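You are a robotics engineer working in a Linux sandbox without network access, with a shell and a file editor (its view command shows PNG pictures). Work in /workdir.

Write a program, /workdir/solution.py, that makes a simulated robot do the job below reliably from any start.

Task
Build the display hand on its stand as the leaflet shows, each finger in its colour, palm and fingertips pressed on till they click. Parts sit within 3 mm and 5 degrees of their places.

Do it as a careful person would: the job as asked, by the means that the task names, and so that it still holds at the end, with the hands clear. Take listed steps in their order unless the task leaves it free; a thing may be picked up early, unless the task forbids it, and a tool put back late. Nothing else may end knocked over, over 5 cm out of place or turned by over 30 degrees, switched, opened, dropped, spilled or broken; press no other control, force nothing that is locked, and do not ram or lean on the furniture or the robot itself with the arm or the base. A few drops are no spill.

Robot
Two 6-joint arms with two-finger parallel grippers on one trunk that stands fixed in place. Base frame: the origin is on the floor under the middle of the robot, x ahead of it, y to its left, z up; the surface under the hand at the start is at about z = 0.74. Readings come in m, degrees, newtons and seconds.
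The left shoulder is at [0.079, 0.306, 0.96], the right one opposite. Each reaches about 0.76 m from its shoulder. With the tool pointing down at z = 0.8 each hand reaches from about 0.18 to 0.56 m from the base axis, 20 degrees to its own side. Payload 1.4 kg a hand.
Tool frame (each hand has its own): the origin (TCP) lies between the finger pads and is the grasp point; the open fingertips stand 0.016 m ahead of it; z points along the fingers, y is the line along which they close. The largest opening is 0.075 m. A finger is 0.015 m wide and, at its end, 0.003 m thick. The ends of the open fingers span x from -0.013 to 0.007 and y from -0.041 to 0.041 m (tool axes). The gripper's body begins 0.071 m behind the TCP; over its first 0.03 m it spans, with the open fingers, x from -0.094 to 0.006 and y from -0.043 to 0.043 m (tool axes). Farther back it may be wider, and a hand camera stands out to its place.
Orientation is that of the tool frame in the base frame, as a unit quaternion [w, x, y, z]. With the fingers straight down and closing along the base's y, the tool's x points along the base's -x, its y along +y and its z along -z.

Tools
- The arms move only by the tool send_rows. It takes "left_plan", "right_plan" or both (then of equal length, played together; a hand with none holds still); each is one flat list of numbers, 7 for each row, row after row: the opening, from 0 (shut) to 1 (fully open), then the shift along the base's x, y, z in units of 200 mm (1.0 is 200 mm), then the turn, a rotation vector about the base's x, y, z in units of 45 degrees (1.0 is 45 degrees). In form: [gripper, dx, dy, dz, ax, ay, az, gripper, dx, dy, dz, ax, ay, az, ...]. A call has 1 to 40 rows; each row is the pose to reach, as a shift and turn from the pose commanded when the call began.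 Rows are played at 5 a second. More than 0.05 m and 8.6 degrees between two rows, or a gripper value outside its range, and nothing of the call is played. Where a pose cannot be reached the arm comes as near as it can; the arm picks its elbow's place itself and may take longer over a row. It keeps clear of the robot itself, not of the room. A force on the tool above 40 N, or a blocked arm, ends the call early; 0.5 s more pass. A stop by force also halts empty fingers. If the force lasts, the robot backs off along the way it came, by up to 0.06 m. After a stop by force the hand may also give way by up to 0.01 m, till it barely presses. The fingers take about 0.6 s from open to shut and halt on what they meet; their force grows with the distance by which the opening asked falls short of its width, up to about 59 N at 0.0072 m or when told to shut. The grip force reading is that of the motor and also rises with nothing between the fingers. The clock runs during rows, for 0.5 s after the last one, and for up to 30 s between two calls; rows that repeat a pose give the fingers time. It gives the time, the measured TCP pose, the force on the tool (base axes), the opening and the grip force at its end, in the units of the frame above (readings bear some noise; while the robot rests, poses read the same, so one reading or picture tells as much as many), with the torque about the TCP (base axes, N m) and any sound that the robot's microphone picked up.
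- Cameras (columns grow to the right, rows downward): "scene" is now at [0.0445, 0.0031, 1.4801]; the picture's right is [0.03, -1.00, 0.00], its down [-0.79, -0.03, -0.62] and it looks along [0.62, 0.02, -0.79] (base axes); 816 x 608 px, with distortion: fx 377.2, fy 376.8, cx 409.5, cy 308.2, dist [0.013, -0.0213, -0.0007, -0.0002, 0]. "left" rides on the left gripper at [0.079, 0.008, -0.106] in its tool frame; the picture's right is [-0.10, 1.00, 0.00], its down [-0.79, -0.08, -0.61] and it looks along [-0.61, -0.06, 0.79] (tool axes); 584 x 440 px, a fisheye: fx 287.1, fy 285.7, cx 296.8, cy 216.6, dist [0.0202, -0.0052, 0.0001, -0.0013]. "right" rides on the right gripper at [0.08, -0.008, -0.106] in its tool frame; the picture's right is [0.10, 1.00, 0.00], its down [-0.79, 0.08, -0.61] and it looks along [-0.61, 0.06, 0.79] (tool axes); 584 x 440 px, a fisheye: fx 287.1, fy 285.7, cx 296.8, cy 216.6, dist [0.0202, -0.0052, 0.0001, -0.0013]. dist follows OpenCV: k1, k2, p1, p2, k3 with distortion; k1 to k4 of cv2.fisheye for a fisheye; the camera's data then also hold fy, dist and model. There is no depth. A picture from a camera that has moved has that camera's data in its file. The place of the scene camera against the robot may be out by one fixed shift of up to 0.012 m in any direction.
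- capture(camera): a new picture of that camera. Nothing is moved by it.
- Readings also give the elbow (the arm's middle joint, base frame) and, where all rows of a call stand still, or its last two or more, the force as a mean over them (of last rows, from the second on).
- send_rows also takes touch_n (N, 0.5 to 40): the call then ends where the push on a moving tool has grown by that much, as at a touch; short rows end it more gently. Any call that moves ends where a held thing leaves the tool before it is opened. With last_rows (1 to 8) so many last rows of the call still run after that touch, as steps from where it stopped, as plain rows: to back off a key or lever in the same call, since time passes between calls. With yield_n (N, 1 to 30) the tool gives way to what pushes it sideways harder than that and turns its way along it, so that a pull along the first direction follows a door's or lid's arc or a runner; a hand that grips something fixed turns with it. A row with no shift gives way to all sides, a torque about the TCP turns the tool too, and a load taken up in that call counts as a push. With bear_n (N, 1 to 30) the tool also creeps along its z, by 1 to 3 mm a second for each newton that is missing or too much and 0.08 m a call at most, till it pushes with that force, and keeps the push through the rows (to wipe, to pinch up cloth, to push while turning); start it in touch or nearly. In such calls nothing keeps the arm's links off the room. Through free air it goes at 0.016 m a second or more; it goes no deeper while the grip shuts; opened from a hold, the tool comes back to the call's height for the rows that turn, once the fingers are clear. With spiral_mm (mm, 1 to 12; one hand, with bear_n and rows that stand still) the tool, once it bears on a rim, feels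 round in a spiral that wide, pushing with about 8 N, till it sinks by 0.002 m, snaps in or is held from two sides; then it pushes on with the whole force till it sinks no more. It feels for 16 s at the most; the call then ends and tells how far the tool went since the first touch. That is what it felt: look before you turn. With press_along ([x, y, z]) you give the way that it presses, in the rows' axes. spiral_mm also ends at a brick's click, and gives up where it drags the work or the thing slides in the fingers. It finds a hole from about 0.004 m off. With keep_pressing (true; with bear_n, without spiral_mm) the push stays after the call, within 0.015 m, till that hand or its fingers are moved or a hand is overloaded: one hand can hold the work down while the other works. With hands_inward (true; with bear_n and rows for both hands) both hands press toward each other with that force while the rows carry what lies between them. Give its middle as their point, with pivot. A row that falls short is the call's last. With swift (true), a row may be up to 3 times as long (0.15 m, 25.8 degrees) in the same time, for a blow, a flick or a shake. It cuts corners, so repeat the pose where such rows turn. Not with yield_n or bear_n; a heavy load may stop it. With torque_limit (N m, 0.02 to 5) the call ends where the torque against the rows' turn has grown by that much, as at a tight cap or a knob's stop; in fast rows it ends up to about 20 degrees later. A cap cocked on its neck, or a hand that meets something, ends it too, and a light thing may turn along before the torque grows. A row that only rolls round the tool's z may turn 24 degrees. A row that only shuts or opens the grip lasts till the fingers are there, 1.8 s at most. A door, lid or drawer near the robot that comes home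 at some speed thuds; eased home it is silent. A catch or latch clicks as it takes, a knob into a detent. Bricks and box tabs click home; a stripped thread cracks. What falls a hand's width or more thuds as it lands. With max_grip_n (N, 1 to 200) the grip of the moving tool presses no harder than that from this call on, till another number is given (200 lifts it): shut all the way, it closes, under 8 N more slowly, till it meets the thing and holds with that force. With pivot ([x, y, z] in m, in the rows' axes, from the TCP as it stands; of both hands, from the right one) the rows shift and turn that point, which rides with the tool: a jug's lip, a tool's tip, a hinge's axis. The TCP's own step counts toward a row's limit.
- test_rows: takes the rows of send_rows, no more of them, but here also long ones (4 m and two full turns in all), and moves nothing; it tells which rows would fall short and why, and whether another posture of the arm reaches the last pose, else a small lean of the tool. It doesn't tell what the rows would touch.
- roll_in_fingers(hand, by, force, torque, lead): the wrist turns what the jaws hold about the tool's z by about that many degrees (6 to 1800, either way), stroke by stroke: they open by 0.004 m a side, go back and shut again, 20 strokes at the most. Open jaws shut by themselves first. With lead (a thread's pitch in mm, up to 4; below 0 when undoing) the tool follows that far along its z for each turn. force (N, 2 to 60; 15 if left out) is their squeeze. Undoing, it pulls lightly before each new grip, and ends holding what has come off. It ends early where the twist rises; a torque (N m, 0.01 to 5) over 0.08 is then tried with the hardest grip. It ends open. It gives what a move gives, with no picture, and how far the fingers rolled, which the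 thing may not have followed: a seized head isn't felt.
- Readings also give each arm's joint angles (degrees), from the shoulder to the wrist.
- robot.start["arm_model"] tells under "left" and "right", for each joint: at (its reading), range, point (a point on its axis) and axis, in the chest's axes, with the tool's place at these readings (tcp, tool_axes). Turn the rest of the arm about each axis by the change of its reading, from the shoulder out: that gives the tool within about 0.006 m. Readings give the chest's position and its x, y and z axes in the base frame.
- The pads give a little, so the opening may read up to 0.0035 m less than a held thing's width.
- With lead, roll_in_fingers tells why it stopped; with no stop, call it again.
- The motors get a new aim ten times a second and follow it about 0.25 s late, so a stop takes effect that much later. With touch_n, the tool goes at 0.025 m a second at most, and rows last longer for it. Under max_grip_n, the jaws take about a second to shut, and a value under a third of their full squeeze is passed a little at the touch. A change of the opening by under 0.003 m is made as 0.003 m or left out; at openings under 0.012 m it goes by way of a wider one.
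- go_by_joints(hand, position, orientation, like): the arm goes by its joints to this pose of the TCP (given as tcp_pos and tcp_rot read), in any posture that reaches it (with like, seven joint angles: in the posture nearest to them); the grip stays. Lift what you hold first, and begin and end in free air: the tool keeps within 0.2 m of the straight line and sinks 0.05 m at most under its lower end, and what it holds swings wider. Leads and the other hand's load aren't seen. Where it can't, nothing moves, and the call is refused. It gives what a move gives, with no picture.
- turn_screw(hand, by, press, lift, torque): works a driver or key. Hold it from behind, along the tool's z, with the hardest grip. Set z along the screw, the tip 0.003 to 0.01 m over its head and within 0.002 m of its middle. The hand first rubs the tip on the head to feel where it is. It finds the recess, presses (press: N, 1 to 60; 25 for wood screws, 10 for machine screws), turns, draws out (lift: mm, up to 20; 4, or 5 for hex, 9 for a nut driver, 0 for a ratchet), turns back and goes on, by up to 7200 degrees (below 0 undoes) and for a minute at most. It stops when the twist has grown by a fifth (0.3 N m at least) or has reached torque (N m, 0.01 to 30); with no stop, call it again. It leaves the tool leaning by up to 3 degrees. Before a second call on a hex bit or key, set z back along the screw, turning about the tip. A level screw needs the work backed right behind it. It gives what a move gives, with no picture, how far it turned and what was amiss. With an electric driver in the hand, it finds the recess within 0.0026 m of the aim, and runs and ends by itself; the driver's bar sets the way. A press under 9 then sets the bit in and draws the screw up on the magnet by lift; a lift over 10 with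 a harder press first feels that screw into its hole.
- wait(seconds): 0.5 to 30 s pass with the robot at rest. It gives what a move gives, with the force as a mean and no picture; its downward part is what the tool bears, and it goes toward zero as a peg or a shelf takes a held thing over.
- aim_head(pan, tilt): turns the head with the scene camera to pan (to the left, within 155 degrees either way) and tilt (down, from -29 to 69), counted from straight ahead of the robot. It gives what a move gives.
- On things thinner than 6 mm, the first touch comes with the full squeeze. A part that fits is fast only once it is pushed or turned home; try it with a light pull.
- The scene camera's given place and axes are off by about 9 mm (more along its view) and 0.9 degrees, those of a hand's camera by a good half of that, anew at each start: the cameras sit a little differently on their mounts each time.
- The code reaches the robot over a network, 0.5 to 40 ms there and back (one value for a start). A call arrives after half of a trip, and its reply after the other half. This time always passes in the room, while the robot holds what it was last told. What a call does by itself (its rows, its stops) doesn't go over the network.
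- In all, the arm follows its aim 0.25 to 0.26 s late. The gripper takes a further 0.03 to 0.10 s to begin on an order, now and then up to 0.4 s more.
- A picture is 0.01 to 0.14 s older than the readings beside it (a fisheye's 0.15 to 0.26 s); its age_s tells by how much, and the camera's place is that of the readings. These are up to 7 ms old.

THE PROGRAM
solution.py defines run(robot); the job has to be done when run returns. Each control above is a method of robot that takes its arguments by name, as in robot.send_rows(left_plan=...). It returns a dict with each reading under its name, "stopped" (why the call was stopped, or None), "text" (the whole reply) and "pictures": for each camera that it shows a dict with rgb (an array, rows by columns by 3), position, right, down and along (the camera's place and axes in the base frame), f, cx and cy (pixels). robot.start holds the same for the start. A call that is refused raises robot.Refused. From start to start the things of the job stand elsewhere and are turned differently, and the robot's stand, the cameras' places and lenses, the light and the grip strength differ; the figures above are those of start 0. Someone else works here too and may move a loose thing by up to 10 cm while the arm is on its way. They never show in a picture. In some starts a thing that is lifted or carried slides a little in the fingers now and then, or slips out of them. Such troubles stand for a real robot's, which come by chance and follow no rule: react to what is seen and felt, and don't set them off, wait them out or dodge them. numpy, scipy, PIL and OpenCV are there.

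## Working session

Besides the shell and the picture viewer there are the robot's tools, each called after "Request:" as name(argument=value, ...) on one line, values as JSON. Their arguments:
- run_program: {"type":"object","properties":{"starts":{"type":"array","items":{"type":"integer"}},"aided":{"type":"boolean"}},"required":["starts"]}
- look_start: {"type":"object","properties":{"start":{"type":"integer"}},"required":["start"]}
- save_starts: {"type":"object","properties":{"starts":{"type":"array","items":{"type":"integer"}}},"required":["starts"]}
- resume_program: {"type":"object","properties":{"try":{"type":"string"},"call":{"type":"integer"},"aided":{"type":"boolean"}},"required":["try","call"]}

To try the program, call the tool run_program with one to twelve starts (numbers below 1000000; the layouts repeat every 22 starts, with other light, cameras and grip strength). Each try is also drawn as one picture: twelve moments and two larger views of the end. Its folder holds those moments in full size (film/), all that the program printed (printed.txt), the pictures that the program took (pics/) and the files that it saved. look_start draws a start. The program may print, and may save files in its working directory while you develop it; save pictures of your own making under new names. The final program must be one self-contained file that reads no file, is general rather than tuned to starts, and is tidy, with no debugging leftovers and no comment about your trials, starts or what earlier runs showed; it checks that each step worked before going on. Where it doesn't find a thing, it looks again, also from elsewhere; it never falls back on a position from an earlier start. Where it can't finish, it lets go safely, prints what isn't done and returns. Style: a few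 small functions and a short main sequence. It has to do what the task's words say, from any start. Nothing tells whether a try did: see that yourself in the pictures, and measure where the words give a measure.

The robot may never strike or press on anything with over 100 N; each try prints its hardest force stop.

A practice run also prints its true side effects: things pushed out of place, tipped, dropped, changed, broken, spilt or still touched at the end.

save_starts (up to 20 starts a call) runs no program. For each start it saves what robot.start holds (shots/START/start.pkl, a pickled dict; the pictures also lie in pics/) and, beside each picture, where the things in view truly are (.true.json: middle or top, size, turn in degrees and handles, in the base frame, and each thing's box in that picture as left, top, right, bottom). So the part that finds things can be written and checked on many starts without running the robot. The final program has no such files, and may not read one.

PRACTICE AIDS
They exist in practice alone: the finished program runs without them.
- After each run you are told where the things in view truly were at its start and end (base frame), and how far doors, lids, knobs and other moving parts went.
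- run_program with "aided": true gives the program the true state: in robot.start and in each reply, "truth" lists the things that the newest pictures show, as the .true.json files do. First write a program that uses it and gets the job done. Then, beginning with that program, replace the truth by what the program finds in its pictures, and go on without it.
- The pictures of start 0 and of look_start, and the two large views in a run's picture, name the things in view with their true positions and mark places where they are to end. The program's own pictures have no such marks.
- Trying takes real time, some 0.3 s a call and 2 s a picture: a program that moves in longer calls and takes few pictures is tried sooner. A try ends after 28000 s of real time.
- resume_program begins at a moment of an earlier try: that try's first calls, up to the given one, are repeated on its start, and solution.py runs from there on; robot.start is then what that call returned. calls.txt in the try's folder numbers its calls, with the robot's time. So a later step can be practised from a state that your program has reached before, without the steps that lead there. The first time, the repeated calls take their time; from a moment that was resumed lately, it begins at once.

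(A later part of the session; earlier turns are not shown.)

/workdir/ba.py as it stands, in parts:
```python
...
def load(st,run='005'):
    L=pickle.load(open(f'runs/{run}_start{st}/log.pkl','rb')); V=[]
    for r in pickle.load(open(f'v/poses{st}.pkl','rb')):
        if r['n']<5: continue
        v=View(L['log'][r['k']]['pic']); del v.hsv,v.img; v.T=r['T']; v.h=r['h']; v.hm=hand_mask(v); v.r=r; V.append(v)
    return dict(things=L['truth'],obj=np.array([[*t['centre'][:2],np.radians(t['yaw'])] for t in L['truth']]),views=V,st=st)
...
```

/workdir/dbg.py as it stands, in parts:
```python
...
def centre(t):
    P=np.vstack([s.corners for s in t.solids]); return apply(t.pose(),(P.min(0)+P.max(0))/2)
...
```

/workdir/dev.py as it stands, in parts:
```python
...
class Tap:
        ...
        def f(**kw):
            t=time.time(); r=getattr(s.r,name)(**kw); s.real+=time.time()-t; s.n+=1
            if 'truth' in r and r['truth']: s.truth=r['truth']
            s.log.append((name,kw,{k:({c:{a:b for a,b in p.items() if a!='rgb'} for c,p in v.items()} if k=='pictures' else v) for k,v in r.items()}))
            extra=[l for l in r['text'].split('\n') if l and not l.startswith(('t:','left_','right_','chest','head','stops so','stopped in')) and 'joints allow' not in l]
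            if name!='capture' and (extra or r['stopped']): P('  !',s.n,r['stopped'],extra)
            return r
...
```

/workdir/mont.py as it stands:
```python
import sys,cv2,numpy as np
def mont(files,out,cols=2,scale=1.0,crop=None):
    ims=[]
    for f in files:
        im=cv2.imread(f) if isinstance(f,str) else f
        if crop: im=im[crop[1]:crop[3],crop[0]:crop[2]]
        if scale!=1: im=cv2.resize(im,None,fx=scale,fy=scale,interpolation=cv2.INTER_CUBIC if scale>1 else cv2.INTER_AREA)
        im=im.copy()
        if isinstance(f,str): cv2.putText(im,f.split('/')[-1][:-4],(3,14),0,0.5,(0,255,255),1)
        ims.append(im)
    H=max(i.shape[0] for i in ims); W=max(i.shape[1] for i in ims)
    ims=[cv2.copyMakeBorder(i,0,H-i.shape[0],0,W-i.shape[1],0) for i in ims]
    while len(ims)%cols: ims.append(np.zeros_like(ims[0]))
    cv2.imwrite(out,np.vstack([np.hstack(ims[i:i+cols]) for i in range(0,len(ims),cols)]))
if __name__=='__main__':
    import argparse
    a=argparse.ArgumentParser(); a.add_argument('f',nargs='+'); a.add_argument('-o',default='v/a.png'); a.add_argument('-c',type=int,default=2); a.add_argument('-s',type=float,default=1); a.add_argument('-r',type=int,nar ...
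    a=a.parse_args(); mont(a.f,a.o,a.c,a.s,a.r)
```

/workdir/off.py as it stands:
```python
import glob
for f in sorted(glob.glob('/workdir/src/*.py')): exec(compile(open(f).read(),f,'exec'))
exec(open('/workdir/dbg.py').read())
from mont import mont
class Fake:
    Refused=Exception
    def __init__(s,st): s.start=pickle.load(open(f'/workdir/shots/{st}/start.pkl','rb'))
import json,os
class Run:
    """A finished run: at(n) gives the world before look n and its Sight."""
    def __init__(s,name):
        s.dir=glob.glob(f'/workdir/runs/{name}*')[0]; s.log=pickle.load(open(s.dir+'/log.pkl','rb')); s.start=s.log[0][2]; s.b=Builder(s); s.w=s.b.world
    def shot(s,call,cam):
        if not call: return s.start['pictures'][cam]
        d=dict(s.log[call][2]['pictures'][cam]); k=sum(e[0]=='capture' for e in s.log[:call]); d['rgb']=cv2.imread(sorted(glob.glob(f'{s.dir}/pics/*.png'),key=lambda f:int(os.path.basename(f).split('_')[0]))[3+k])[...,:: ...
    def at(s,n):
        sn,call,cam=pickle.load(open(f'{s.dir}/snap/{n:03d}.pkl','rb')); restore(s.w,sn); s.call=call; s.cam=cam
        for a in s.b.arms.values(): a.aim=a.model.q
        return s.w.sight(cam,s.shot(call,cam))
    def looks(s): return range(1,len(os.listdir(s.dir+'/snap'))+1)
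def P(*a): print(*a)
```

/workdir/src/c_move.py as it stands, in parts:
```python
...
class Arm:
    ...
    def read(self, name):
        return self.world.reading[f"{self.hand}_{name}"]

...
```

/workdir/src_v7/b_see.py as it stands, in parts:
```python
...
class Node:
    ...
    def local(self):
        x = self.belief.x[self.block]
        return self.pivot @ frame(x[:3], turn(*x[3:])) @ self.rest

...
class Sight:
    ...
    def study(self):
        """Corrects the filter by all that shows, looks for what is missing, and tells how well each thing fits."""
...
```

```bash
cd /workdir && for s in 67 68 71; do echo "=== $s"; grep -n -A14 INJECT runs/041_start$s/out.txt | grep -v "nudge" | cut -c1-150 | head -60; grep -n "UNSEEN\|seen" runs/041_start$s/out.txt | cut -c1-200; done
```

```text
=== 67
112:  INJECT slip row 2 of 16
113-  look 54 call 153 l 6 min 0.81 d 0.5 0.11
114-  look 55 call 155 l 8 min 0.81 d 0.6 0.16
115-  look 56 call 157 l 4 min 0.87 d 0.3 0.11
116-  UNSEEN ['long red segment'] z [69.] fit [0]
117-  NOW long red segment [0.51 0.1  0.76] [0. 0. 1.] lost
118-   true long red segment [504. 120. 846.] yaw 135.0 tilt 0 z [829. 863.] | est-true [  7.57 -19.94 -90.5 ] tilt 0.0
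119- OVERVIEW ['long red segment']
120-  look 57 call 159 s 16 min 0.77 d 0.0 0.00
121-MOVE long red segment l30 seat -36 cost 0.1 0.2 h 0 from [ 0.43 -0.08] call 159
122-  look 58 call 162 l 4 min 0.64 d 0.7 0.06
123-  look 59 call 164 l 4 min 0.46 d 0.4 0.07
125-  look 60 call 167 l 4 min 0.68 d 0.7 0.07 held 0.89 d[-0.43  0.01  0.21] [-0.19 -1.12 -0.  ]
126-  took width 0.0184
--
192:  INJECT slip row 4 of 20
193-  ! 254 None ['heard: thud']
194-  look 89 call 258 l 9 min 0.65 d 0.4 0.06
195-  look 90 call 262 r 10 min 0.46 d 0.4 0.11
196-  seen [] z [82.8] fit [0.46]
197-  SEATED short red segment [  0.03  -0.1  -17.2 ] call 262
198-   true short red segment [497.  95. 878.] yaw 127.0 tilt 0 z [863. 894.] | est-true [14.34  4.57  7.45] tilt 0.3
199-MOVE short yellow segment l20 seat -12 cost 0.0 0.2 h 0 from [0.53 0.35] call 262
200-  look 91 call 266 l 4 min 0.75 d 0.9 0.13
201-  look 92 call 268 l 4 min 0.72 d 0.1 0.04
203-  look 93 call 271 l 4 min 0.76 d 0.7 0.11 held 0.92 d[-0.14 -0.01  0.  ] [ 0.08  0.11 -0.02]
204-  took width 0.0172
205-  look 94 call 273 l 10 min 0.77 d 0.2 0.09 held 0.92 d[-0.02 -0.02  0.1 ] [ 0.09  0.35 -0.03]
206-  look 95 call 275 l 10 min 0.75 d 0.5 0.09 held 0.92 d[ 0.04 -0.01 -0.  ] [ 0.04  0.22 -0.09]
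--
298:  INJECT slip row 10 of 21
299-  ! 391 None ['heard: thud']
300-  look 133 call 395 l 12 min 0.50 d 0.7 0.17
301-  look 134 call 399 r 12 min 0.54 d 0.9 0.14
302-  look 135 call 403 l 12 min 0.57 d 0.9 0.14
303-  UNSEEN ['fingertip 2'] z [118.] fit [0]
304-  NOW fingertip 2 [0.51 0.1  0.75] [0. 0. 1.] lost
305-   true fingertip 2 [504. 120. 873.] yaw 122.0 tilt 1 z [863. 884.] | est-true [   7.56  -20.41 -122.5 ] tilt 0.0
306- OVERVIEW ['fingertip 2']
307-  look 136 call 405 s 10 min 0.51 d 0.0 0.00
308-MOVE fingertip 2 l20 seat -36 cost 0.4 0.3 h 0 from [0.39 0.22] call 405
309-  look 137 call 407 l 4 min 0.71 d 0.7 0.19
310-  look 138 call 409 l 3 min 0.52 d 0.2 0.05
312-  look 139 call 413 l 4 min 0.69 d 0.5 0.11 held 0.93 d[ 0.19  0.07 -0.01] [-0.06  0.53 -0.03]
35:  seen [] z [14.06] fit [0.78]
64:  seen [] z [37.47] fit [0.89]
89:  seen [] z [53.18] fit [0.8]
116:  UNSEEN ['long red segment'] z [69.] fit [0]
185:  seen [] z [34.9  69.07 69.28 69.25 69.39] fit [0.85 0.93 0.89 0.92 0.88]
196:  seen [] z [82.8] fit [0.46]
252:  seen [] z [ 82.72 105.2  101.28  94.33] fit [0.5  0.85 0.83 0.87]
303:  UNSEEN ['fingertip 2'] z [118.] fit [0]
392:  seen [] z [ 69.4  109.77 118.46 120.77 127.59] fit [0.91 0.89 0.92 0.88 0.82]
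=== 68
203:  INJECT slip row 3 of 24
204-  look 95 call 279 l 13 min 0.61 d 1.4 0.30
205-  look 96 call 281 l 16 min 0.47 d 0.4 0.37
206-  seen [] z [83.22] fit [0.47]
207-  SEATED short green segment [ -0.06  -0.14 -17.78] call 281
208-   true short green segment [280. 178. 879.] yaw -99.0 tilt 0 z [863. 895.] | est-true [ 6.08 10.02  6.87] tilt 0.2
209-MOVE short purple segment l0 seat 36 cost 0.1 0.2 h 0 from [0.47 0.14] call 281
210-  look 97 call 283 l 2 min 0.89 d 0.7 0.19
211-  look 98 call 285 l 2 min 0.81 d 0.5 0.11
213-  look 99 call 288 l 3 min 0.90 d 0.6 0.12 held 0.95 d[-0.34 -0.05 -0.18] [ 0.1   0.48 -0.08]
214-  took width 0.0168
215-  look 100 call 290 l 13 min 0.47 d 0.7 0.17 held 0.95 d[ 0.04 -0.05  0.09] [ 0.09  0.96 -0.05]
216-  look 101 call 292 l 14 min 0.48 d 0.6 0.19 held 0.98 d[-0.01 -0.01  0.05] [ 0.08  0.22 -0.06]
--
233:  INJECT slip row 6 of 24
234-  ! 317 None ['heard: thud']
235-  NOW fingertip 3 [0.33 0.28 0.75] [0. 0. 1.] lost
236-   true fingertip 3 [511. 188. 748.] yaw -7.0 tilt 93 z [737. 760.] | est-true [-185.73   93.96    2.5 ] tilt 0.0
237- OVERVIEW ['fingertip 3']
238-  look 109 call 322 s 14 min 0.60 d 0.0 0.00
239-MOVE fingertip 1 l-50 seat -62 cost 1.0 0.5 h 0 from [0.39 0.51] call 322
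240-  look 110 call 324 l 3 min 0.80 d 1.2 0.19
241-  look 111 call 326 l 3 min 0.62 d 1.4 0.21
243-  look 112 call 330 l 3 min 0.75 d 0.4 0.07 held 0.75 d[-0.21 -0.05  0.09] [0.06 1.08 0.07]
244-  took width 0.0164
245-  look 113 call 332 l 13 min 0.50 d 0.7 0.18 held 0.57 d[-0.01  0.04  0.34] [ 0.12 -0.13  0.14]
246-  look 114 call 334 l 13 min 0.54 d 0.3 0.05 held 0.54 d[0.07 0.03 0.2 ] [-0.18  0.81 -0.13]
247-  look 115 call 335 s 13 min 0.63 d 0.0 0.00 held 0.00 d[ 0. -0.  0.] [0. 0. 0.]
--
266:  INJECT slip row 8 of 24
267-  look 122 call 362 l 12 min 0.45 d 0.3 0.12
268-  look 123 call 364 l 13 min 0.55 d 0.9 0.22
269-  look 124 call 366 l 12 min 0.59 d 0.6 0.14
270-  UNSEEN ['fingertip 5'] z [109.] fit [0]
271-  NOW fingertip 5 [0.29 0.16 0.75] [0. 0. 1.] lost
272-   true fingertip 5 [278. 252. 873.] yaw 92.0 tilt 3 z [862. 884.] | est-true [   9.48  -88.18 -122.5 ] tilt 0.0
273- OVERVIEW ['fingertip 5']
274-  look 125 call 368 s 13 min 0.63 d 0.0 0.00
275-MOVE fingertip 2 r-50 seat 36 cost 0.9 0.8 h 0 from [ 0.57 -0.12] call 368
276-  look 126 call 370 r 1 min 0.88 d 1.6 0.25
277-  look 127 call 372 r 1 min 0.69 d 1.4 0.21
279-  look 128 call 378 r 1 min 0.54 d 0.0 0.00 held 0.54 d[-0.4  -0.01 -0.82] [-0.05 -0.99 -0.03]
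280-  took width 0.0164
27:  seen [] z [14.26] fit [0.69]
46:  seen [] z [37.9] fit [0.53]
77:  seen [] z [53.35] fit [0.73]
166:  seen [] z [35.79 69.86 69.76 69.73 69.66] fit [0.71 0.84 0.88 0.9  0.82]
206:  seen [] z [83.22] fit [0.47]
226:  seen [] z [100.32 105.38  83.18  94.42] fit [0.81 0.73 0.57 0.77]
270:  UNSEEN ['fingertip 5'] z [109.] fit [0]
377:  seen [] z [ 69.89 109.78 118.99 121.2  127.92] fit [0.85 0.88 0.84 0.88 0.84]
=== 71
193:  INJECT slip row 9 of 20
194-  ! 266 None ['heard: thud, thud, thud, thud']
195-  look 91 call 271 r 9 min 0.72 d 0.5 0.07
196-  look 92 call 274 l 8 min 0.79 d 0.7 0.13
197-  look 93 call 276 l 10 min 0.48 d 0.5 0.14
198-  seen [] z [84.5] fit [0.48]
199-  SEATED short yellow segment [  0.14   0.4  -20.5 ] call 276
200-   true short yellow segment [502.  86. 881.] yaw -134.0 tilt 0 z [863. 899.] | est-true [8.22 2.77 7.47] tilt 0.3
201-MOVE short green segment l20 seat 12 cost 0.3 0.3 h 0 from [0.32 0.04] call 276
202-  look 94 call 278 l 8 min 0.64 d 0.7 0.08
203-  look 95 call 280 l 5 min 0.68 d 0.1 0.04
205-  look 96 call 284 l 11 min 0.45 d 0.7 0.14 held 0.94 d[-0.57  0.03 -0.04] [ 0.09 -0.17 -0.08]
206-  took width 0.018
207-  look 97 call 286 l 9 min 0.54 d 0.6 0.13 held 0.94 d[-0.06 -0.01  0.07] [ 0.01 -0.09 -0.01]
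29:  seen [] z [13.88] fit [0.87]
50:  seen [] z [37.51] fit [0.83]
83:  seen [] z [52.45] fit [0.72]
170:  seen [] z [35.55 69.44 69.46 69.33 69.4 ] fit [0.68 0.94 0.83 0.9  0.88]
198:  seen [] z [84.5] fit [0.48]
239:  UNSEEN ['short yellow segment'] z [100.56  84.51 101.33  94.39] fit [0.79 0.   0.77 0.91]
361:  seen [] z [ 69.57 109.7  118.68 120.88 127.43] fit [0.93 0.81 0.92 0.77 0.94]
```

```bash
cd /workdir && echo == 72; grep -n INJECT runs/041_start72/out.txt; tail -75 runs/041_start72/out.txt | head -48 | cut -c1-170; echo == 73;  grep -n -A12 INJECT runs/041_start73/out.txt | cut -c1-150 | grep -v nudge; tail -22 runs/041_start73/out.txt | cut -c1-150
```

```text
== 72
16:  INJECT slip row 2 of 22
90:  INJECT slip row 4 of 20
   click False pushes 9:12.2,17:14.2
  MISS (0, 2.5) [-5.04  0.65 14.23] [8.8, 1.7, -0.3]
  look 169 call 497 r 8 min 0.44 d 4.0 0.99 held 0.60 d[-0.25  0.01  0.03] [ 0.04 -0.09 -0.02]
  look 170 call 498 s 8 min 0.53 d 0.0 0.00 held 0.69 d[ 2.2   0.03 -0.85] [-0.05  0.82  0.01]
   nudge [9.67 5.5  2.01 1.92 1.59 3.54] rot 4.2
  look 171 call 504 r 9 min 0.65 d 1.6 0.33 held 0.74 d[-1.19 -0.09 -0.6 ] [ 0.09  0.74 -0.31]
  look 172 call 505 s 10 min 0.56 d 0.0 0.00 held 0.64 d[ 0.03  0.02 -0.  ] [0.05 0.08 0.03]
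   nudge [3.21 1.84 1.12 2.67 2.52 3.08] rot 5.4
  look 173 call 511 r 8 min 0.70 d 1.4 0.23 held 0.73 d[-0.17 -0.02  0.16] [-0.   -0.19 -0.07]
  look 174 call 512 s 10 min 0.52 d 0.0 0.00 held 0.52 d[-0.09  0.02  0.17] [ 0.02 -0.09  0.03]
   nudge [3.16 2.67 1.34 2.47 3.28 2.68] rot 5.6
  look 175 call 518 r 5 min 0.68 d 1.3 0.19 held 0.68 d[-0.09 -0.    0.12] [-0.03 -0.21 -0.04]
  look 176 call 519 s 10 min 0.49 d 0.0 0.00 held 0.49 d[-0.1   0.02  0.2 ] [ 0.02 -0.06  0.02]
   nudge [4.32 7.74 6.17 1.64 4.88 1.17] rot 3.9
   dip [-0.23 -3.11  1.25]
   wiggle [-2.64 -5.53  2.05]
  look 177 call 529 r 2 min 0.86 d 0.4 0.10 held 0.86 d[-0.14  0.01  0.08] [-0.09 -0.22  0.02]
  look 178 call 533 r 2 min 0.92 d 0.9 0.16
 OVERVIEW []
  look 179 call 535 s 10 min 0.56 d 0.0 0.00
Traceback (most recent call last):
  File "solution.py", line 1897, in run
    try: _run(tap); P('END',W[0] and [t.name for t in W[0].loose()])
         ~~~~^^^^^
  File "solution.py", line 1813, in EXPERIMENT
    _run0(robot)
    ~~~~~^^^^^^^
  File "solution.py", line 1686, in run
    builder.do_step(seats)
    ~~~~~~~~~~~~~~~^^^^^^^
  File "solution.py", line 1673, in do_step
    self.advance(self.empty(seats))
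    ~~~~~~~~~~~~^^^^^^^^^^^^^^^^^^^
  File "solution.py", line 1662, in advance
    return self.carry(move, seat if any(move.put.place is goal for goal in goals) else None)
           ~~~~~~~~~~^^^^^^^^^^^^^^^^^^^^^^^^^^^^^^^^^^^^^^^^^^^^^^^^^^^^^^^^^^^^^^^^^^^^^^^
  File "solution.py", line 1869, in g
    try: r=f(s,*a,**k)
           ~^^^^^^^^^^
  File "solution.py", line 1588, in carry
    self.thread(arm, move, seat, on_support) if seat else self.set_down(arm, move.put, target)
    ~~~~~~~~~~~^^^^^^^^^^^^^^^^^^^^^^^^^^^^^
  File "solution.py", line 1535, in thread
    if not any(threading.attempt(aside, way.height) for aside in SEARCH):
           ~~~^^^^^^^^^^^^^^^^^^^^^^^^^^^^^^^^^^^^^^^^^^^^^^^^^^^^^^^^^^
  File "solution.py", line 1535, in <genexpr>
    if not any(threading.attempt(aside, way.height) for aside in SEARCH):
               ~~~~~~~~~~~~~~~~~^^^^^^^^^^^^^^^^^^^
== 73
133:  INJECT slip row 3 of 24
134-  ! 190 None ['heard: thud']
135-  look 65 call 195 r 6 min 0.62 d 0.8 0.16
136-  look 66 call 197 r 7 min 0.78 d 0.6 0.12
137-  look 67 call 200 l 7 min 0.69 d 1.2 0.20
138-  UNSEEN ['long yellow segment'] z [69.] fit [0]
139-  NOW long yellow segment [0.47 0.   0.76] [0. 0. 1.] lost
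140-   true long yellow segment [374. -14. 750.] yaw -121.0 tilt 90 z [736. 763.] | est-true [91.32 18.46  8.  ] tilt 0.0
141- OVERVIEW ['long yellow segment']
142-  look 68 call 202 s 16 min 0.77 d 0.0 0.00
143-MOVE long green segment l30 seat 12 cost 0.1 0.3 h 0 from [0.41 0.36] call 202
144-  look 69 call 204 l 2 min 0.92 d 0.4 0.06
145-  look 70 call 206 l 2 min 0.79 d 0.2 0.03
--
165:  INJECT slip row 1 of 19
166-  look 79 call 237 r 7 min 0.69 d 0.4 0.08
167-  look 80 call 239 r 6 min 0.70 d 0.1 0.03
168-  look 81 call 243 l 8 min 0.74 d 1.3 0.20
169-  UNSEEN ['long purple segment'] z [69.] fit [0]
170-  NOW long purple segment [ 0.48 -0.04  0.75] [0. 0. 1.] lost
171-   true long purple segment [376. -11. 750.] yaw -130.0 tilt 90 z [736. 763.] | est-true [102.23 -30.58   2.5 ] tilt 0.0
172- OVERVIEW ['long purple segment']
173-  look 82 call 245 s 16 min 0.77 d 0.0 0.00
174-MOVE long yellow segment r80 seat -12 cost 0.3 0.6 h 15 from [ 0.38 -0.02] call 245
175-  look 83 call 248 r 8 min 0.70 d 0.9 0.14
176-  look 84 call 250 r 6 min 0.66 d 0.4 0.08
--
180:  INJECT slip row 12 of 24
181-  ! 254 None ['heard: thud, thud, thud, thud']
182-  NOW long yellow segment [ 0.45 -0.01  0.76] [0. 0. 1.] lost
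183-   true long yellow segment [363.  46. 751.] yaw -127.0 tilt 0 z [740. 762.] | est-true [ 83.8  -55.55   7.  ] tilt 0.0
184- OVERVIEW ['long yellow segment']
185-  look 86 call 259 s 15 min 0.76 d 0.0 0.00 lost ['long yellow segment']
186- OVERVIEW ['long yellow segment']
187-  look 87 call 260 s 15 min 0.76 d 0.0 0.00 lost ['long yellow segment']
188-  look 88 call 262 l 11 min 0.52 d 0.5 0.15 lost ['long yellow segment']
189-  look 89 call 264 l 10 min 0.75 d 0.5 0.11 lost ['long yellow segment']
190-  look 90 call 266 l 3 min 0.83 d 1.2 0.22 lost ['long yellow segment']
191-  look 91 call 268 l 4 min 0.91 d 0.5 0.12 lost ['long yellow segment']
192-  look 92 call 271 r 12 min 0.48 d 0.5 0.16 lost ['long yellow segment']
  look 85 call 253 r 9 min 0.69 d 0.6 0.11 held 0.84 d[0.11 0.7  0.65] [0.03 0.56 1.3 ]
  took width 0.0185
  INJECT slip row 12 of 24
  ! 254 None ['heard: thud, thud, thud, thud']
  NOW long yellow segment [ 0.45 -0.01  0.76] [0. 0. 1.] lost
   true long yellow segment [363.  46. 751.] yaw -127.0 tilt 0 z [740. 762.] | est-true [ 83.8  -55.55   7.  ] tilt 0.0
 OVERVIEW ['long yellow segment']
  look 86 call 259 s 15 min 0.76 d 0.0 0.00 lost ['long yellow segment']
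 OVERVIEW ['long yellow segment']
  look 87 call 260 s 15 min 0.76 d 0.0 0.00 lost ['long yellow segment']
  look 88 call 262 l 11 min 0.52 d 0.5 0.15 lost ['long yellow segment']
  look 89 call 264 l 10 min 0.75 d 0.5 0.11 lost ['long yellow segment']
  look 90 call 266 l 3 min 0.83 d 1.2 0.22 lost ['long yellow segment']
  look 91 call 268 l 4 min 0.91 d 0.5 0.12 lost ['long yellow segment']
  look 92 call 271 r 12 min 0.48 d 0.5 0.16 lost ['long yellow segment']
  look 93 call 273 r 9 min 0.61 d 0.5 0.09 lost ['long yellow segment']
  look 94 call 275 r 3 min 0.57 d 0.8 0.17 lost ['long yellow segment']
  look 95 call 277 r 8 min 0.88 d 0.6 0.15 lost ['long yellow segment']
 OVERVIEW ['long yellow segment']
  look 96 call 279 s 15 min 0.77 d 0.0 0.00 lost ['long yellow segment']
END ['short red segment', 'long yellow segment', 'short yellow segment', 'short green segment', 'long purple segment', 'short purple segment', 'finger
real 579 in calls 312 calls 279 looks 96
```

View /workdir/runs/041_start73/film/11_551s.png

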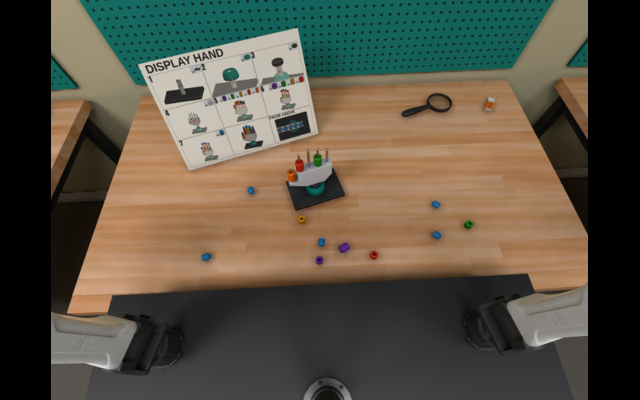

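```bash
cd /workdir && grep -n "^MOVE\|MISS\|SEATED\|!" runs/041_start72/out.txt | tail -32 | cut -c1-150; n=$(grep -n ^MOVE runs/041_start72/out.txt | tail -1 | cut -d: -f1); sed -n "$n,+52p" runs/041_start72/out.txt | cut -c1-150; cat t64.py
```

```text
100:MOVE long orange segment l20 seat -62 cost 0.0 0.2 h 0 from [ 0.35 -0.13] call 142
114:  SEATED long orange segment [ 0.   -0.03 -0.02] call 162
116:MOVE long red segment l30 seat -36 cost 0.1 0.2 h 0 from [ 0.34 -0.1 ] call 162
130:  SEATED long red segment [-0.05  0.14  0.57] call 181
132:MOVE long yellow segment r40 seat -12 cost 0.1 0.4 h 37 from [ 0.52 -0.3 ] call 181
147:  SEATED long yellow segment [-0.14  0.03  0.42] call 202
149:MOVE long green segment l30 seat 12 cost 0.1 0.2 h 0 from [0.54 0.36] call 202
161:  SEATED long green segment [-0.02  0.03  0.99] call 222
163:MOVE long purple segment l40 seat 36 cost 0.1 0.3 h 16 from [ 0.47 -0.11] call 222
178:  SEATED long purple segment [0.01 0.02 0.9 ] call 244
182:MOVE short red segment l20 seat -36 cost 0.4 0.1 h 0 from [0.39 0.31] call 247
197:  SEATED short red segment [-0.1   0.22 -0.26] call 268
199:MOVE short yellow segment l30 seat -12 cost 0.1 0.2 h 0 from [0.37 0.41] call 268
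213:  SEATED short yellow segment [-0.08 -0.05  0.15] call 288
215:MOVE short green segment r40 seat 12 cost 0.5 1.0 h 14 from [ 0.6  -0.05] call 288
230:  SEATED short green segment [ 0.02 -0.06  0.53] call 311
232:MOVE short purple segment l30 seat 36 cost 0.6 0.2 h 0 from [0.27 0.05] call 311
247:  SEATED short purple segment [-0.03 -0.52  0.23] call 333
251:MOVE fingertip 5 l60 seat -62 cost 0.7 0.4 h 0 from [0.33 0.29] call 337
267:  ! 363 None ['heard: snap']
271:  SEATED fingertip 5 [0.02 0.1  0.65] call 366
273:MOVE fingertip 3 r80 seat 36 cost 0.4 0.9 h 0 from [ 0.44 -0.19] call 366
288:  ! 389 None ['heard: snap']
292:  SEATED fingertip 3 [0.06 0.04 0.58] call 392
294:MOVE fingertip 2 l70 seat -36 cost 0.6 0.5 h 0 from [0.32 0.09] call 392
312:  ! 420 None ['heard: snap']
316:  SEATED fingertip 2 [-0.07 -0.06  0.56] call 423
318:MOVE fingertip 1 r60 seat 12 cost 0.8 1.2 h 0 from [ 0.4  -0.23] call 423
330:  ! 442 stopped in row 6 (right hand): the force on the tool passed its limit at 40 N (the readings are from after the stop); the commanded pose i
340:  MISS (0, 0) [ 0.53 -1.9  15.72] [6.1, 1.6, 2.2]
352:  MISS (0, 0) [-4.66 -4.03 16.19] [-3.0, -0.8, -1.3]
368:  MISS (0, 2.5) [-5.04  0.65 14.23] [8.8, 1.7, -0.3]
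MOVE fingertip 1 r60 seat 12 cost 0.8 1.2 h 0 from [ 0.4  -0.23] call 423
  look 143 call 426 r 2 min 0.89 d 0.9 0.10
  look 144 call 428 r 2 min 0.79 d 0.4 0.09
   nudge [1.19] rot 0.3
  look 145 call 431 r 2 min 0.87 d 0.4 0.10 held 0.90 d[-0.3   0.07  0.35] [-0.09 -0.84  0.1 ]
  took width 0.0164
  look 146 call 434 r 7 min 0.70 d 2.6 0.36 held 0.70 d[-0.5   0.04  0.66] [-0.01 -0.27 -0.01]
  look 147 call 435 r 12 min 0.60 d 0.4 0.18 held 0.63 d[-0.19  0.03  0.31] [-0.03 -0.1   0.01]
  look 148 call 436 s 8 min 0.62 d 0.0 0.00 held 0.62 d[8.98 0.12 3.09] [-0.02 -0.66  0.04]
   nudge [2.96 2.21 1.03 0.63] rot 2.3
  look 149 call 440 r 2 min 0.81 d 0.3 0.07 held 0.81 d[-9.4  -0.06 -2.48] [ 0.1   0.24 -0.14]
  look 150 call 441 s 7 min 0.45 d 0.0 0.00 held 0.00 d[-0.    0.   -0.01] [ 0.    0.   -0.01]
  ! 442 stopped in row 6 (right hand): the force on the tool passed its limit at 40 N (the readings are from after the stop); the commanded pose is no
   nudge [8.29  inf] rot 3.8
  look 151 call 443 r 12 min 0.64 d 1.3 0.32 held 0.66 d[-0.49  0.02  0.42] [ 0.03 -0.47 -0.02]
  look 152 call 444 s 8 min 0.55 d 0.0 0.00 held 0.58 d[ 0.73 -0.1  -1.11] [-0.02  0.68 -0.06]
   nudge [7.86 5.09 1.23 3.46 3.62 2.38] rot 4.4
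  look 153 call 450 r 2 min 0.73 d 0.3 0.11 held 0.73 d[-0.05  0.03  0.15] [ 0.01 -0.11  0.02]
  look 154 call 451 s 8 min 0.54 d 0.0 0.00 held 0.00 d[-0.1   0.02  0.11] [ 0.   -0.08  0.01]
   nudge [0.57] rot 4.1
   dip [2.26 1.57 1.64]
   wiggle [ 0.53 -1.9   4.72]
  MISS (0, 0) [ 0.53 -1.9  15.72] [6.1, 1.6, 2.2]
  look 155 call 454 r 9 min 0.48 d 3.4 0.56 held 0.75 d[ 0.1  -0.   -0.18] [-0.03  0.44 -0.01]
  look 156 call 455 s 8 min 0.51 d 0.0 0.00 held 0.58 d[-0.06  0.02  0.13] [ 0.03 -0.01  0.02]
   nudge [2.71 1.4  2.66 1.67 3.18 0.4 ] rot 2.2
  look 157 call 461 r 9 min 0.49 d 2.3 0.32 held 0.80 d[ 0.04  0.   -0.06] [-0.03 -0.06 -0.02]
  look 158 call 462 s 8 min 0.53 d 0.0 0.00 held 0.59 d[-0.03  0.01  0.08] [ 0.01 -0.02  0.01]
   nudge [0.96 2.11 0.57] rot 2.2
  look 159 call 465 r 8 min 0.56 d 1.0 0.23 held 0.65 d[-0.04  0.01  0.03] [ 0.01 -0.34  0.03]
  look 160 call 466 s 9 min 0.53 d 0.0 0.00 held 0.65 d[ 0.09  0.   -0.09] [0.01 0.1  0.01]
   nudge [0.83] rot 2.2
   dip [ 0.   -1.19  4.39]
   wiggle [-4.66 -4.03  5.19]
  MISS (0, 0) [-4.66 -4.03 16.19] [-3.0, -0.8, -1.3]
  look 161 call 469 r 9 min 0.70 d 0.2 0.14 held 0.89 d[-0.04 -0.   -0.01] [-0.   -0.06  0.02]
  look 162 call 470 s 8 min 0.51 d 0.0 0.00 held 0.68 d[ 0.09 -0.   -0.09] [0.02 0.08 0.01]
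   nudge [8.46 0.96 1.88 1.5  1.93 1.95] rot 3.8
  look 163 call 476 r 8 min 0.59 d 1.9 0.24 held 0.79 d[-0.04 -0.    0.01] [ 0.02 -0.1   0.01]
  look 164 call 477 s 10 min 0.55 d 0.0 0.00 held 0.59 d[-0.13  0.01  0.24] [ 0.03 -0.03  0.02]
   nudge [3.73 0.91 0.8 ] rot 3.9
  look 165 call 480 r 8 min 0.65 d 0.8 0.10 held 0.67 d[-0.03  0.    0.  ] [ 0.01 -0.14  0.02]
  look 166 call 481 s 9 min 0.52 d 0.0 0.00 held 0.54 d[-0.11  0.01  0.2 ] [0.02 0.02 0.02]
   nudge [1.35 1.4  0.93 1.49 2.34 2.41] rot 4.8
  look 167 call 487 r 6 min 0.55 d 0.7 0.08 held 0.55 d[ 0.02 -0.   -0.02] [0.02 0.04 0.01]
  look 168 call 488 s 10 min 0.56 d 0.0 0.00 held 0.64 d[ 0.05  0.   -0.02] [0.02 0.12 0.01]
   nudge [3.57 1.67 5.9  0.37] rot 6.6
   dip [1.18 2.58 2.21]
   wiggle [-3.21  1.57  2.14]
   click False pushes 9:12.2,17:14.2
  MISS (0, 2.5) [-5.04  0.65 14.23] [8.8, 1.7, -0.3]
  look 169 call 497 r 8 min 0.44 d 4.0 0.99 held 0.60 d[-0.25  0.01  0.03] [ 0.04 -0.09 -0.02]
  look 170 call 498 s 8 min 0.53 d 0.0 0.00 held 0.69 d[ 2.2   0.03 -0.85] [-0.05  0.82  0.01]
from off import *
r=Run(sys.argv[1]); h=sys.argv[2]; prev=None
for n in range(int(sys.argv[3]),int(sys.argv[4])+1):
    k,kw,x=r.log[n]
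    if k=='capture': continue
    q=joint_reading(x,h); rows=np.reshape(kw[h+'_plan'],(-1,7))
    print(n,q/DEG,'d',(q-prev)/DEG if prev is not None else '',x[h+'_wrist_force'],len(rows)); prev=q
```

```bash
cd /workdir && OMP_NUM_THREADS=1 python3 t64.py 041_start72 right 432 470; cd runs/041_start72/see && python3 /workdir/mont.py 146.jpg 147.jpg 149.jpg 151.jpg -c 2 -s 1 -o /workdir/v/a.png; python3 - <<'E'
import cv2,numpy as np
ims=[cv2.resize(cv2.imread(f'{n}.jpg')[170:420,520:850],None,fx=2.5,fy=2.5,interpolation=cv2.INTER_CUBIC) for n in (148,150)]
cv2.imwrite('/workdir/v/b.png',np.hstack(ims))
E
```

```text
432 [ 24.45  60.13  27.99  73.56 -60.6  -70.11] d  [-4.8, -1.8, -2.0] 24
433 [ 24.45  60.15  27.92  73.59 -60.6  -70.1 ] d [ 0.    0.02 -0.07  0.03  0.    0.01] [-5.3, -2.0, -2.5] 2
437 [ 24.42  61.1   26.28  73.37 -61.   -70.11] d [-0.04  0.95 -1.64 -0.22 -0.4  -0.  ] [-3.6, -0.6, -0.6] 7
438 [ 24.45  61.51  26.58  73.37 -61.29 -68.11] d [ 0.04  0.4   0.3   0.   -0.29  2.  ] [5.0, 1.6, 1.2] 7
439 [ 24.4   61.04  26.93  73.32 -61.29 -69.  ] d [-0.05 -0.47  0.35 -0.05 -0.01 -0.89] [-5.9, -1.9, -1.9] 7
442 [ 24.27  62.71  28.39  72.88 -61.29 -69.31] d [-0.13  1.67  1.46 -0.44  0.   -0.31] [-4.4, -1.6, -2.9] 7
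445 [ 24.25  61.7   27.29  70.28 -60.91 -69.7 ] d [-0.02 -1.01 -1.1  -2.6   0.38 -0.4 ] [-2.3, -0.2, -0.1] 7
446 [ 24.31  60.68  27.9   70.71 -60.71 -68.  ] d [ 0.06 -1.02  0.61  0.43  0.2   1.71] [4.3, 1.7, 0.8] 7
447 [ 24.29  59.74  28.41  69.59 -60.69 -67.  ] d [-0.02 -0.94  0.51 -1.13  0.02  0.99] [-3.2, -0.3, -1.2] 7
448 [ 24.32  59.09  27.9   69.2  -60.71 -63.6 ] d [ 0.03 -0.64 -0.51 -0.39 -0.02  3.4 ] [-4.7, -0.9, -0.4] 7
449 [ 24.31  58.59  26.79  71.09 -60.4  -65.7 ] d [-0.01 -0.5  -1.11  1.89  0.3  -2.1 ] [-6.2, -1.4, -1.5] 7
452 [ 24.29  61.73  30.8   68.27 -61.59 -65.51] d [-0.02  3.14  4.01 -2.81 -1.19  0.2 ] [6.5, 0.8, 5.0] 8
453 [ 24.4   60.8   31.59  67.09 -60.5  -65.4 ] d [ 0.11 -0.93  0.79 -1.19  1.09  0.1 ] [6.1, 1.6, 2.2] 22
456 [ 24.37  60.23  31.7   68.88 -60.59 -68.41] d [-0.02 -0.57  0.11  1.79 -0.09 -3.  ] [-4.2, -1.6, -0.5] 7
457 [ 24.38  60.09  32.17  67.67 -60.5  -68.71] d [ 0.   -0.14  0.48 -1.21  0.09 -0.3 ] [-3.0, -1.3, -0.5] 7
458 [ 24.37  60.03  32.14  67.53 -60.49 -66.69] d [-0.01 -0.06 -0.04 -0.14  0.01  2.01] [-0.7, -0.5, -1.3] 7
459 [ 24.4   59.2   32.58  66.46 -60.3  -65.01] d [ 0.04 -0.83  0.44 -1.07  0.19  1.69] [-1.2, -0.4, 0.1] 7
460 [ 24.39  58.98  32.6   67.81 -60.6  -67.  ] d [-0.01 -0.22  0.03  1.35 -0.31 -1.99] [4.4, 1.8, 1.7] 7
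463 [ 24.38  58.59  32.79  67.19 -61.   -67.2 ] d [-0.01 -0.39  0.19 -0.62 -0.39 -0.2 ] [2.3, 1.2, 1.0] 7
464 [ 24.39  58.54  32.1   68.67 -60.99 -68.01] d [ 0.01 -0.05 -0.69  1.48  0.01 -0.81] [3.0, 1.3, 0.7] 7
467 [ 24.4   59.75  32.72  67.69 -60.89 -68.  ] d [ 0.01  1.21  0.62 -0.98  0.1   0.  ] [3.4, 1.3, 1.1] 7
468 [ 24.3   59.02  33.2   67.28 -58.89 -68.3 ] d [-0.1  -0.73  0.48 -0.41  1.99 -0.3 ] [-3.0, -0.8, -1.3] 22
```

View /workdir/v/a.png

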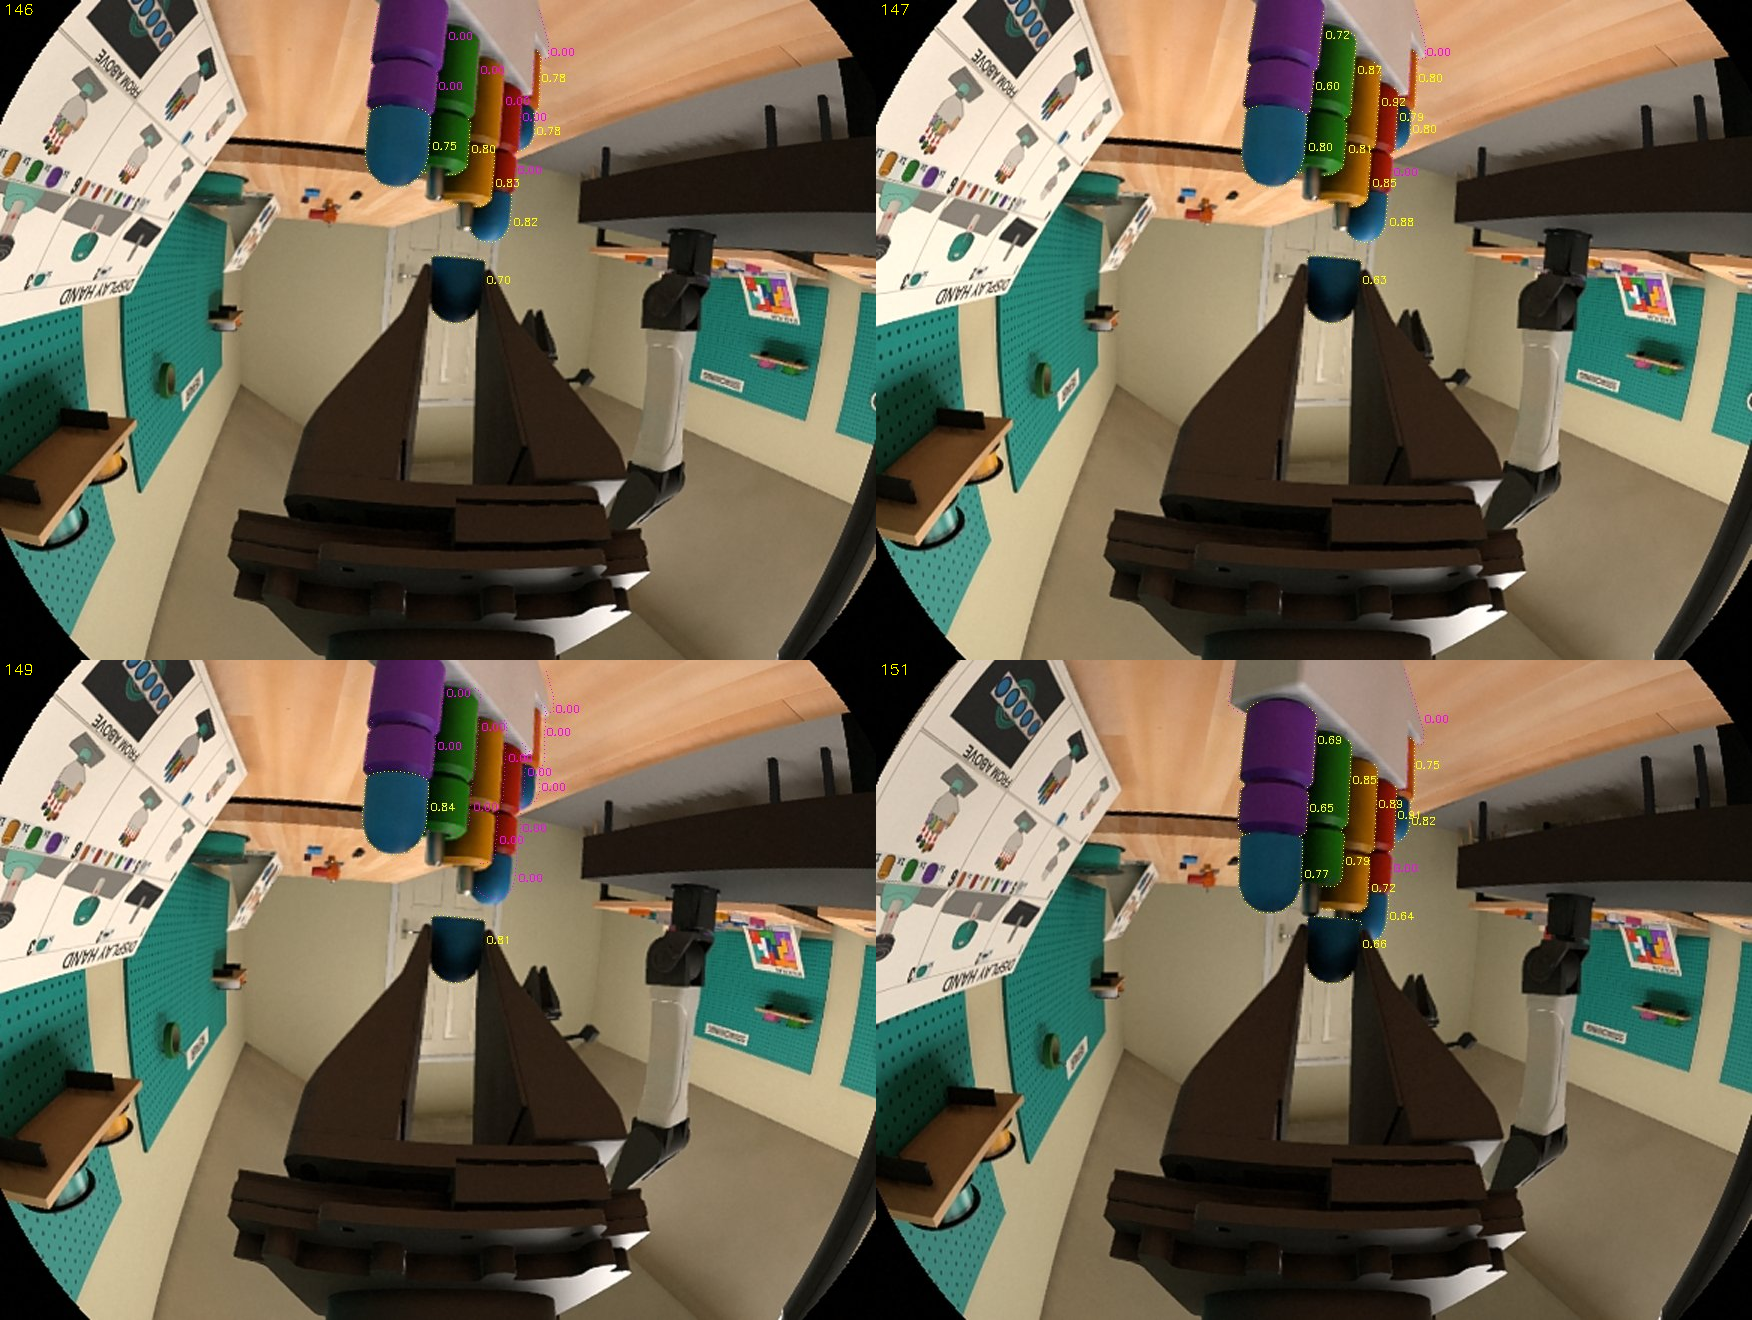

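View /workdir/v/b.png

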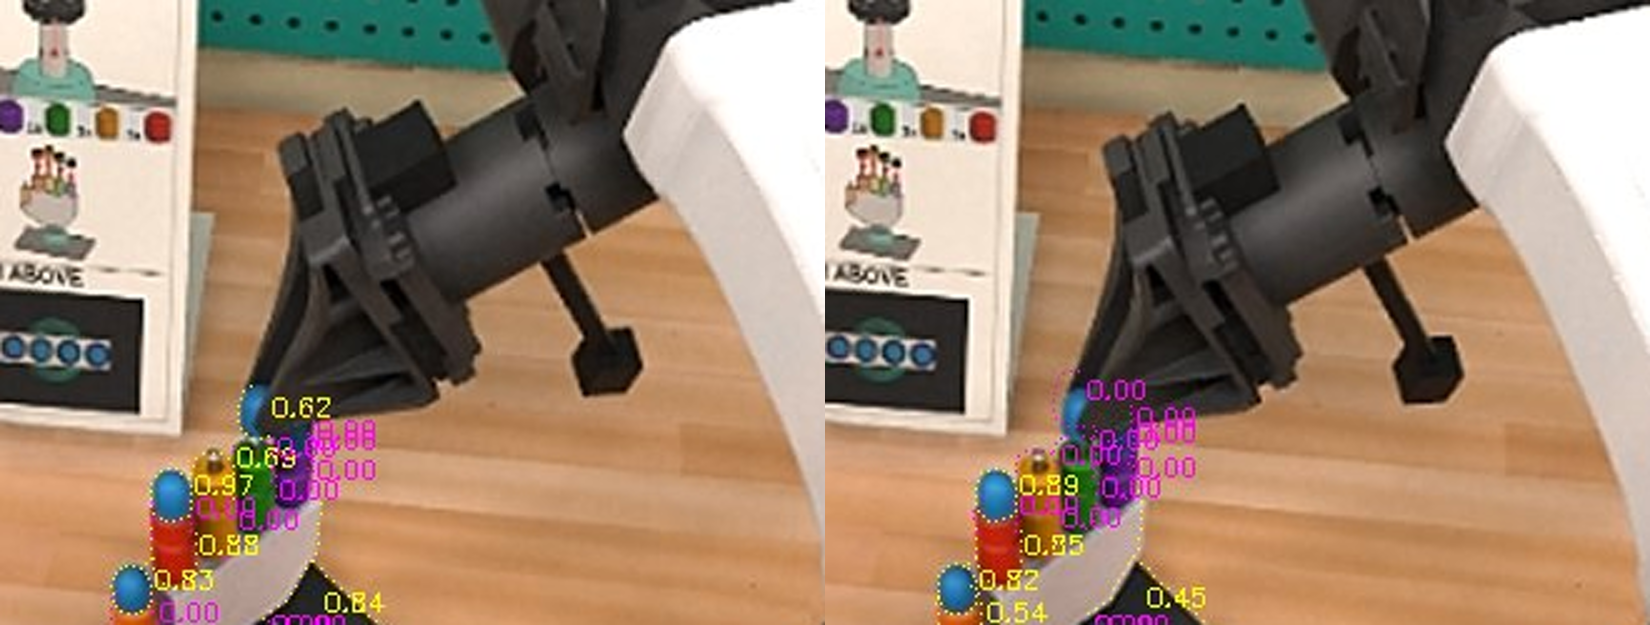

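```bash
cd /workdir && cat > t73.py <<'E'
exec(open('off.py').read())
R=Run('041_start72')
for n in range(146,156):
    s=R.at(n); tr=R.log[R.call][2]['truth']; held=next(t for t in R.w.things.values() if isinstance(t.parent,ArmModel))
    def err():
        o=[]
        for t in (held,R.w.things['palm'],R.w.things['short green segment']):
            c=min(tr,key=lambda x:np.linalg.norm(np.array(x['centre'])-centre(t)+(0.005,0.012,0))); o.append((c['name'][:9],(centre(t)-c['centre'])*1000))
        return o
    a=err(); f=s.study(); print(n,R.cam,a[0],'->',err(),held.local()[:3,3]*1000)
E
OMP_NUM_THREADS=1 python3 t73.py
cat > t74.py <<'E'
exec(open('off.py').read())
import re
rows=[]
for d in sorted(glob.glob('runs/03[0-7]_*')+glob.glob('runs/041_*')):
    if not os.path.exists(d+'/log.pkl') or not os.path.exists(d+'/out.txt'): continue
    log=pickle.load(open(d+'/log.pkl','rb')); txt=open(d+'/out.txt').read()
    for m in txt.split('MOVE ')[1:]:
        head=m.split('\n')[0]
        if ' seat ' not in head or '  took' not in m or 'INJECT' in m or '   dip' not in m: continue
        h={'l':'left','r':'right'}[re.search(r' ([lr])-?\d+\S* seat',head)[1]]; part=m.split('  took')[1].split('   dip')[0]
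        calls=[int(c) for c in re.findall(r'call (\d+)',part)]
        try: el=min(log[c][2][h+'_joint angles'][3] for c in calls)
        except: continue
        rows.append((el,'tip' in head,'palm' in head,m.count('MISS'),part.count('nudge'),'SEATED' in m,d[5:],head[:28]))
for lo,hi in((0,30),(30,35),(35,40),(40,45),(45,55),(55,70),(70,180)):
    for nm,f in(('tip',lambda r:r[1]),('palm',lambda r:r[2]),('other',lambda r:not r[1] and not r[2])):
        x=[r for r in rows if lo<=r[0]<hi and f(r)]
        if x: print(lo,hi,nm,len(x),'with miss',sum(r[3]>0 for r in x),'misses',sum(r[3] for r in x),'nudges %.1f'%np.mean([r[4] for r in x]),'unseated',sum(not r[5] for r in x))
for r in sorted(rows)[:22]: print(r)
E
OMP_NUM_THREADS=1 python3 t74.py
```

```text
146 right ('short fin', array([ 5.68, -5.38, 46.15])) -> [('short fin', array([ 5.35, -5.08, 43.59])), ('palm', array([-3.12, 14.2 ,  0.61])), ('short fin', array([-3.25, 14.63,  0.61]))] [ 7.42  0.11 17.5 ]
147 right ('short fin', array([ 5.35, -5.08, 43.59])) -> [('short fin', array([ 5.5 , -4.51, 43.51])), ('palm', array([-2.75, 14.23,  0.67])), ('short fin', array([-2.89, 14.65,  0.67]))] [ 7.23  0.13 17.81]
148 scene ('short fin', array([ 5.5 , -4.51, 43.51])) -> [('short fin', array([ 5.63, -6.42, 34.18])), ('palm', array([-10.3 ,  11.59,  -0.32])), ('short fin', array([-10.38,  11.92,  -0.39]))] [16.21  0.26 20.9 ]
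149 right ('short fin', array([ 6.88, -4.39, 33.69])) -> [('short fin', array([ 6.04, -1.86, 43.  ])), ('palm', array([-2.83, 14.26, -0.38])), ('short fin', array([-2.53, 15.06, -0.44]))] [ 6.81  0.2  18.42]
150 scene ('short fin', array([ 6.04, -1.86, 43.  ])) -> [('short fin', array([ 4.26, -1.64, 42.62])), ('palm', array([-6.73, 12.89, -3.37])), ('short fin', array([-5.61, 14.04, -3.66]))] [ 6.81  0.2  18.41]
151 right ('short fin', array([ 3.65, -4.68, 21.2 ])) -> [('short fin', array([ 4.33, -5.03, 20.75])), ('palm', array([-7.04, 12.65, -4.03])), ('short fin', array([-6.16, 13.55, -4.41]))] [ 6.32  0.23 18.83]
152 scene ('short fin', array([ 4.33, -5.03, 20.75])) -> [('short fin', array([ 4.61, -6.36, 20.76])), ('palm', array([-7.27, 12.46, -3.92])), ('short fin', array([-6.35, 13.32, -4.33]))] [ 7.05  0.13 17.72]
153 right ('fingertip', array([ 30.31, -19.83,  54.3 ])) -> [('fingertip', array([ 30.07, -19.78,  53.99])), ('palm', array([-5.16, 13.9 , -3.88])), ('short fin', array([-4.24, 14.78, -4.29]))] [ 7.    0.15 17.87]
154 scene ('fingertip', array([ 30.07, -19.78,  53.99])) -> [('fingertip', array([ 28.95, -20.06,  53.33])), ('palm', array([-7.02, 12.39, -3.88])), ('short fin', array([-6.11, 13.19, -4.31]))] [ 6.9   0.17 17.98]
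155 right ('short fin', array([14.74, -2.58, 24.98])) -> [('short fin', array([14.38, -3.39, 21.66])), ('palm', array([-8.16, 12.25, -2.96])), ('short fin', array([-7.42, 12.99, -3.35]))] [ 7.01  0.17 17.8 ]
```

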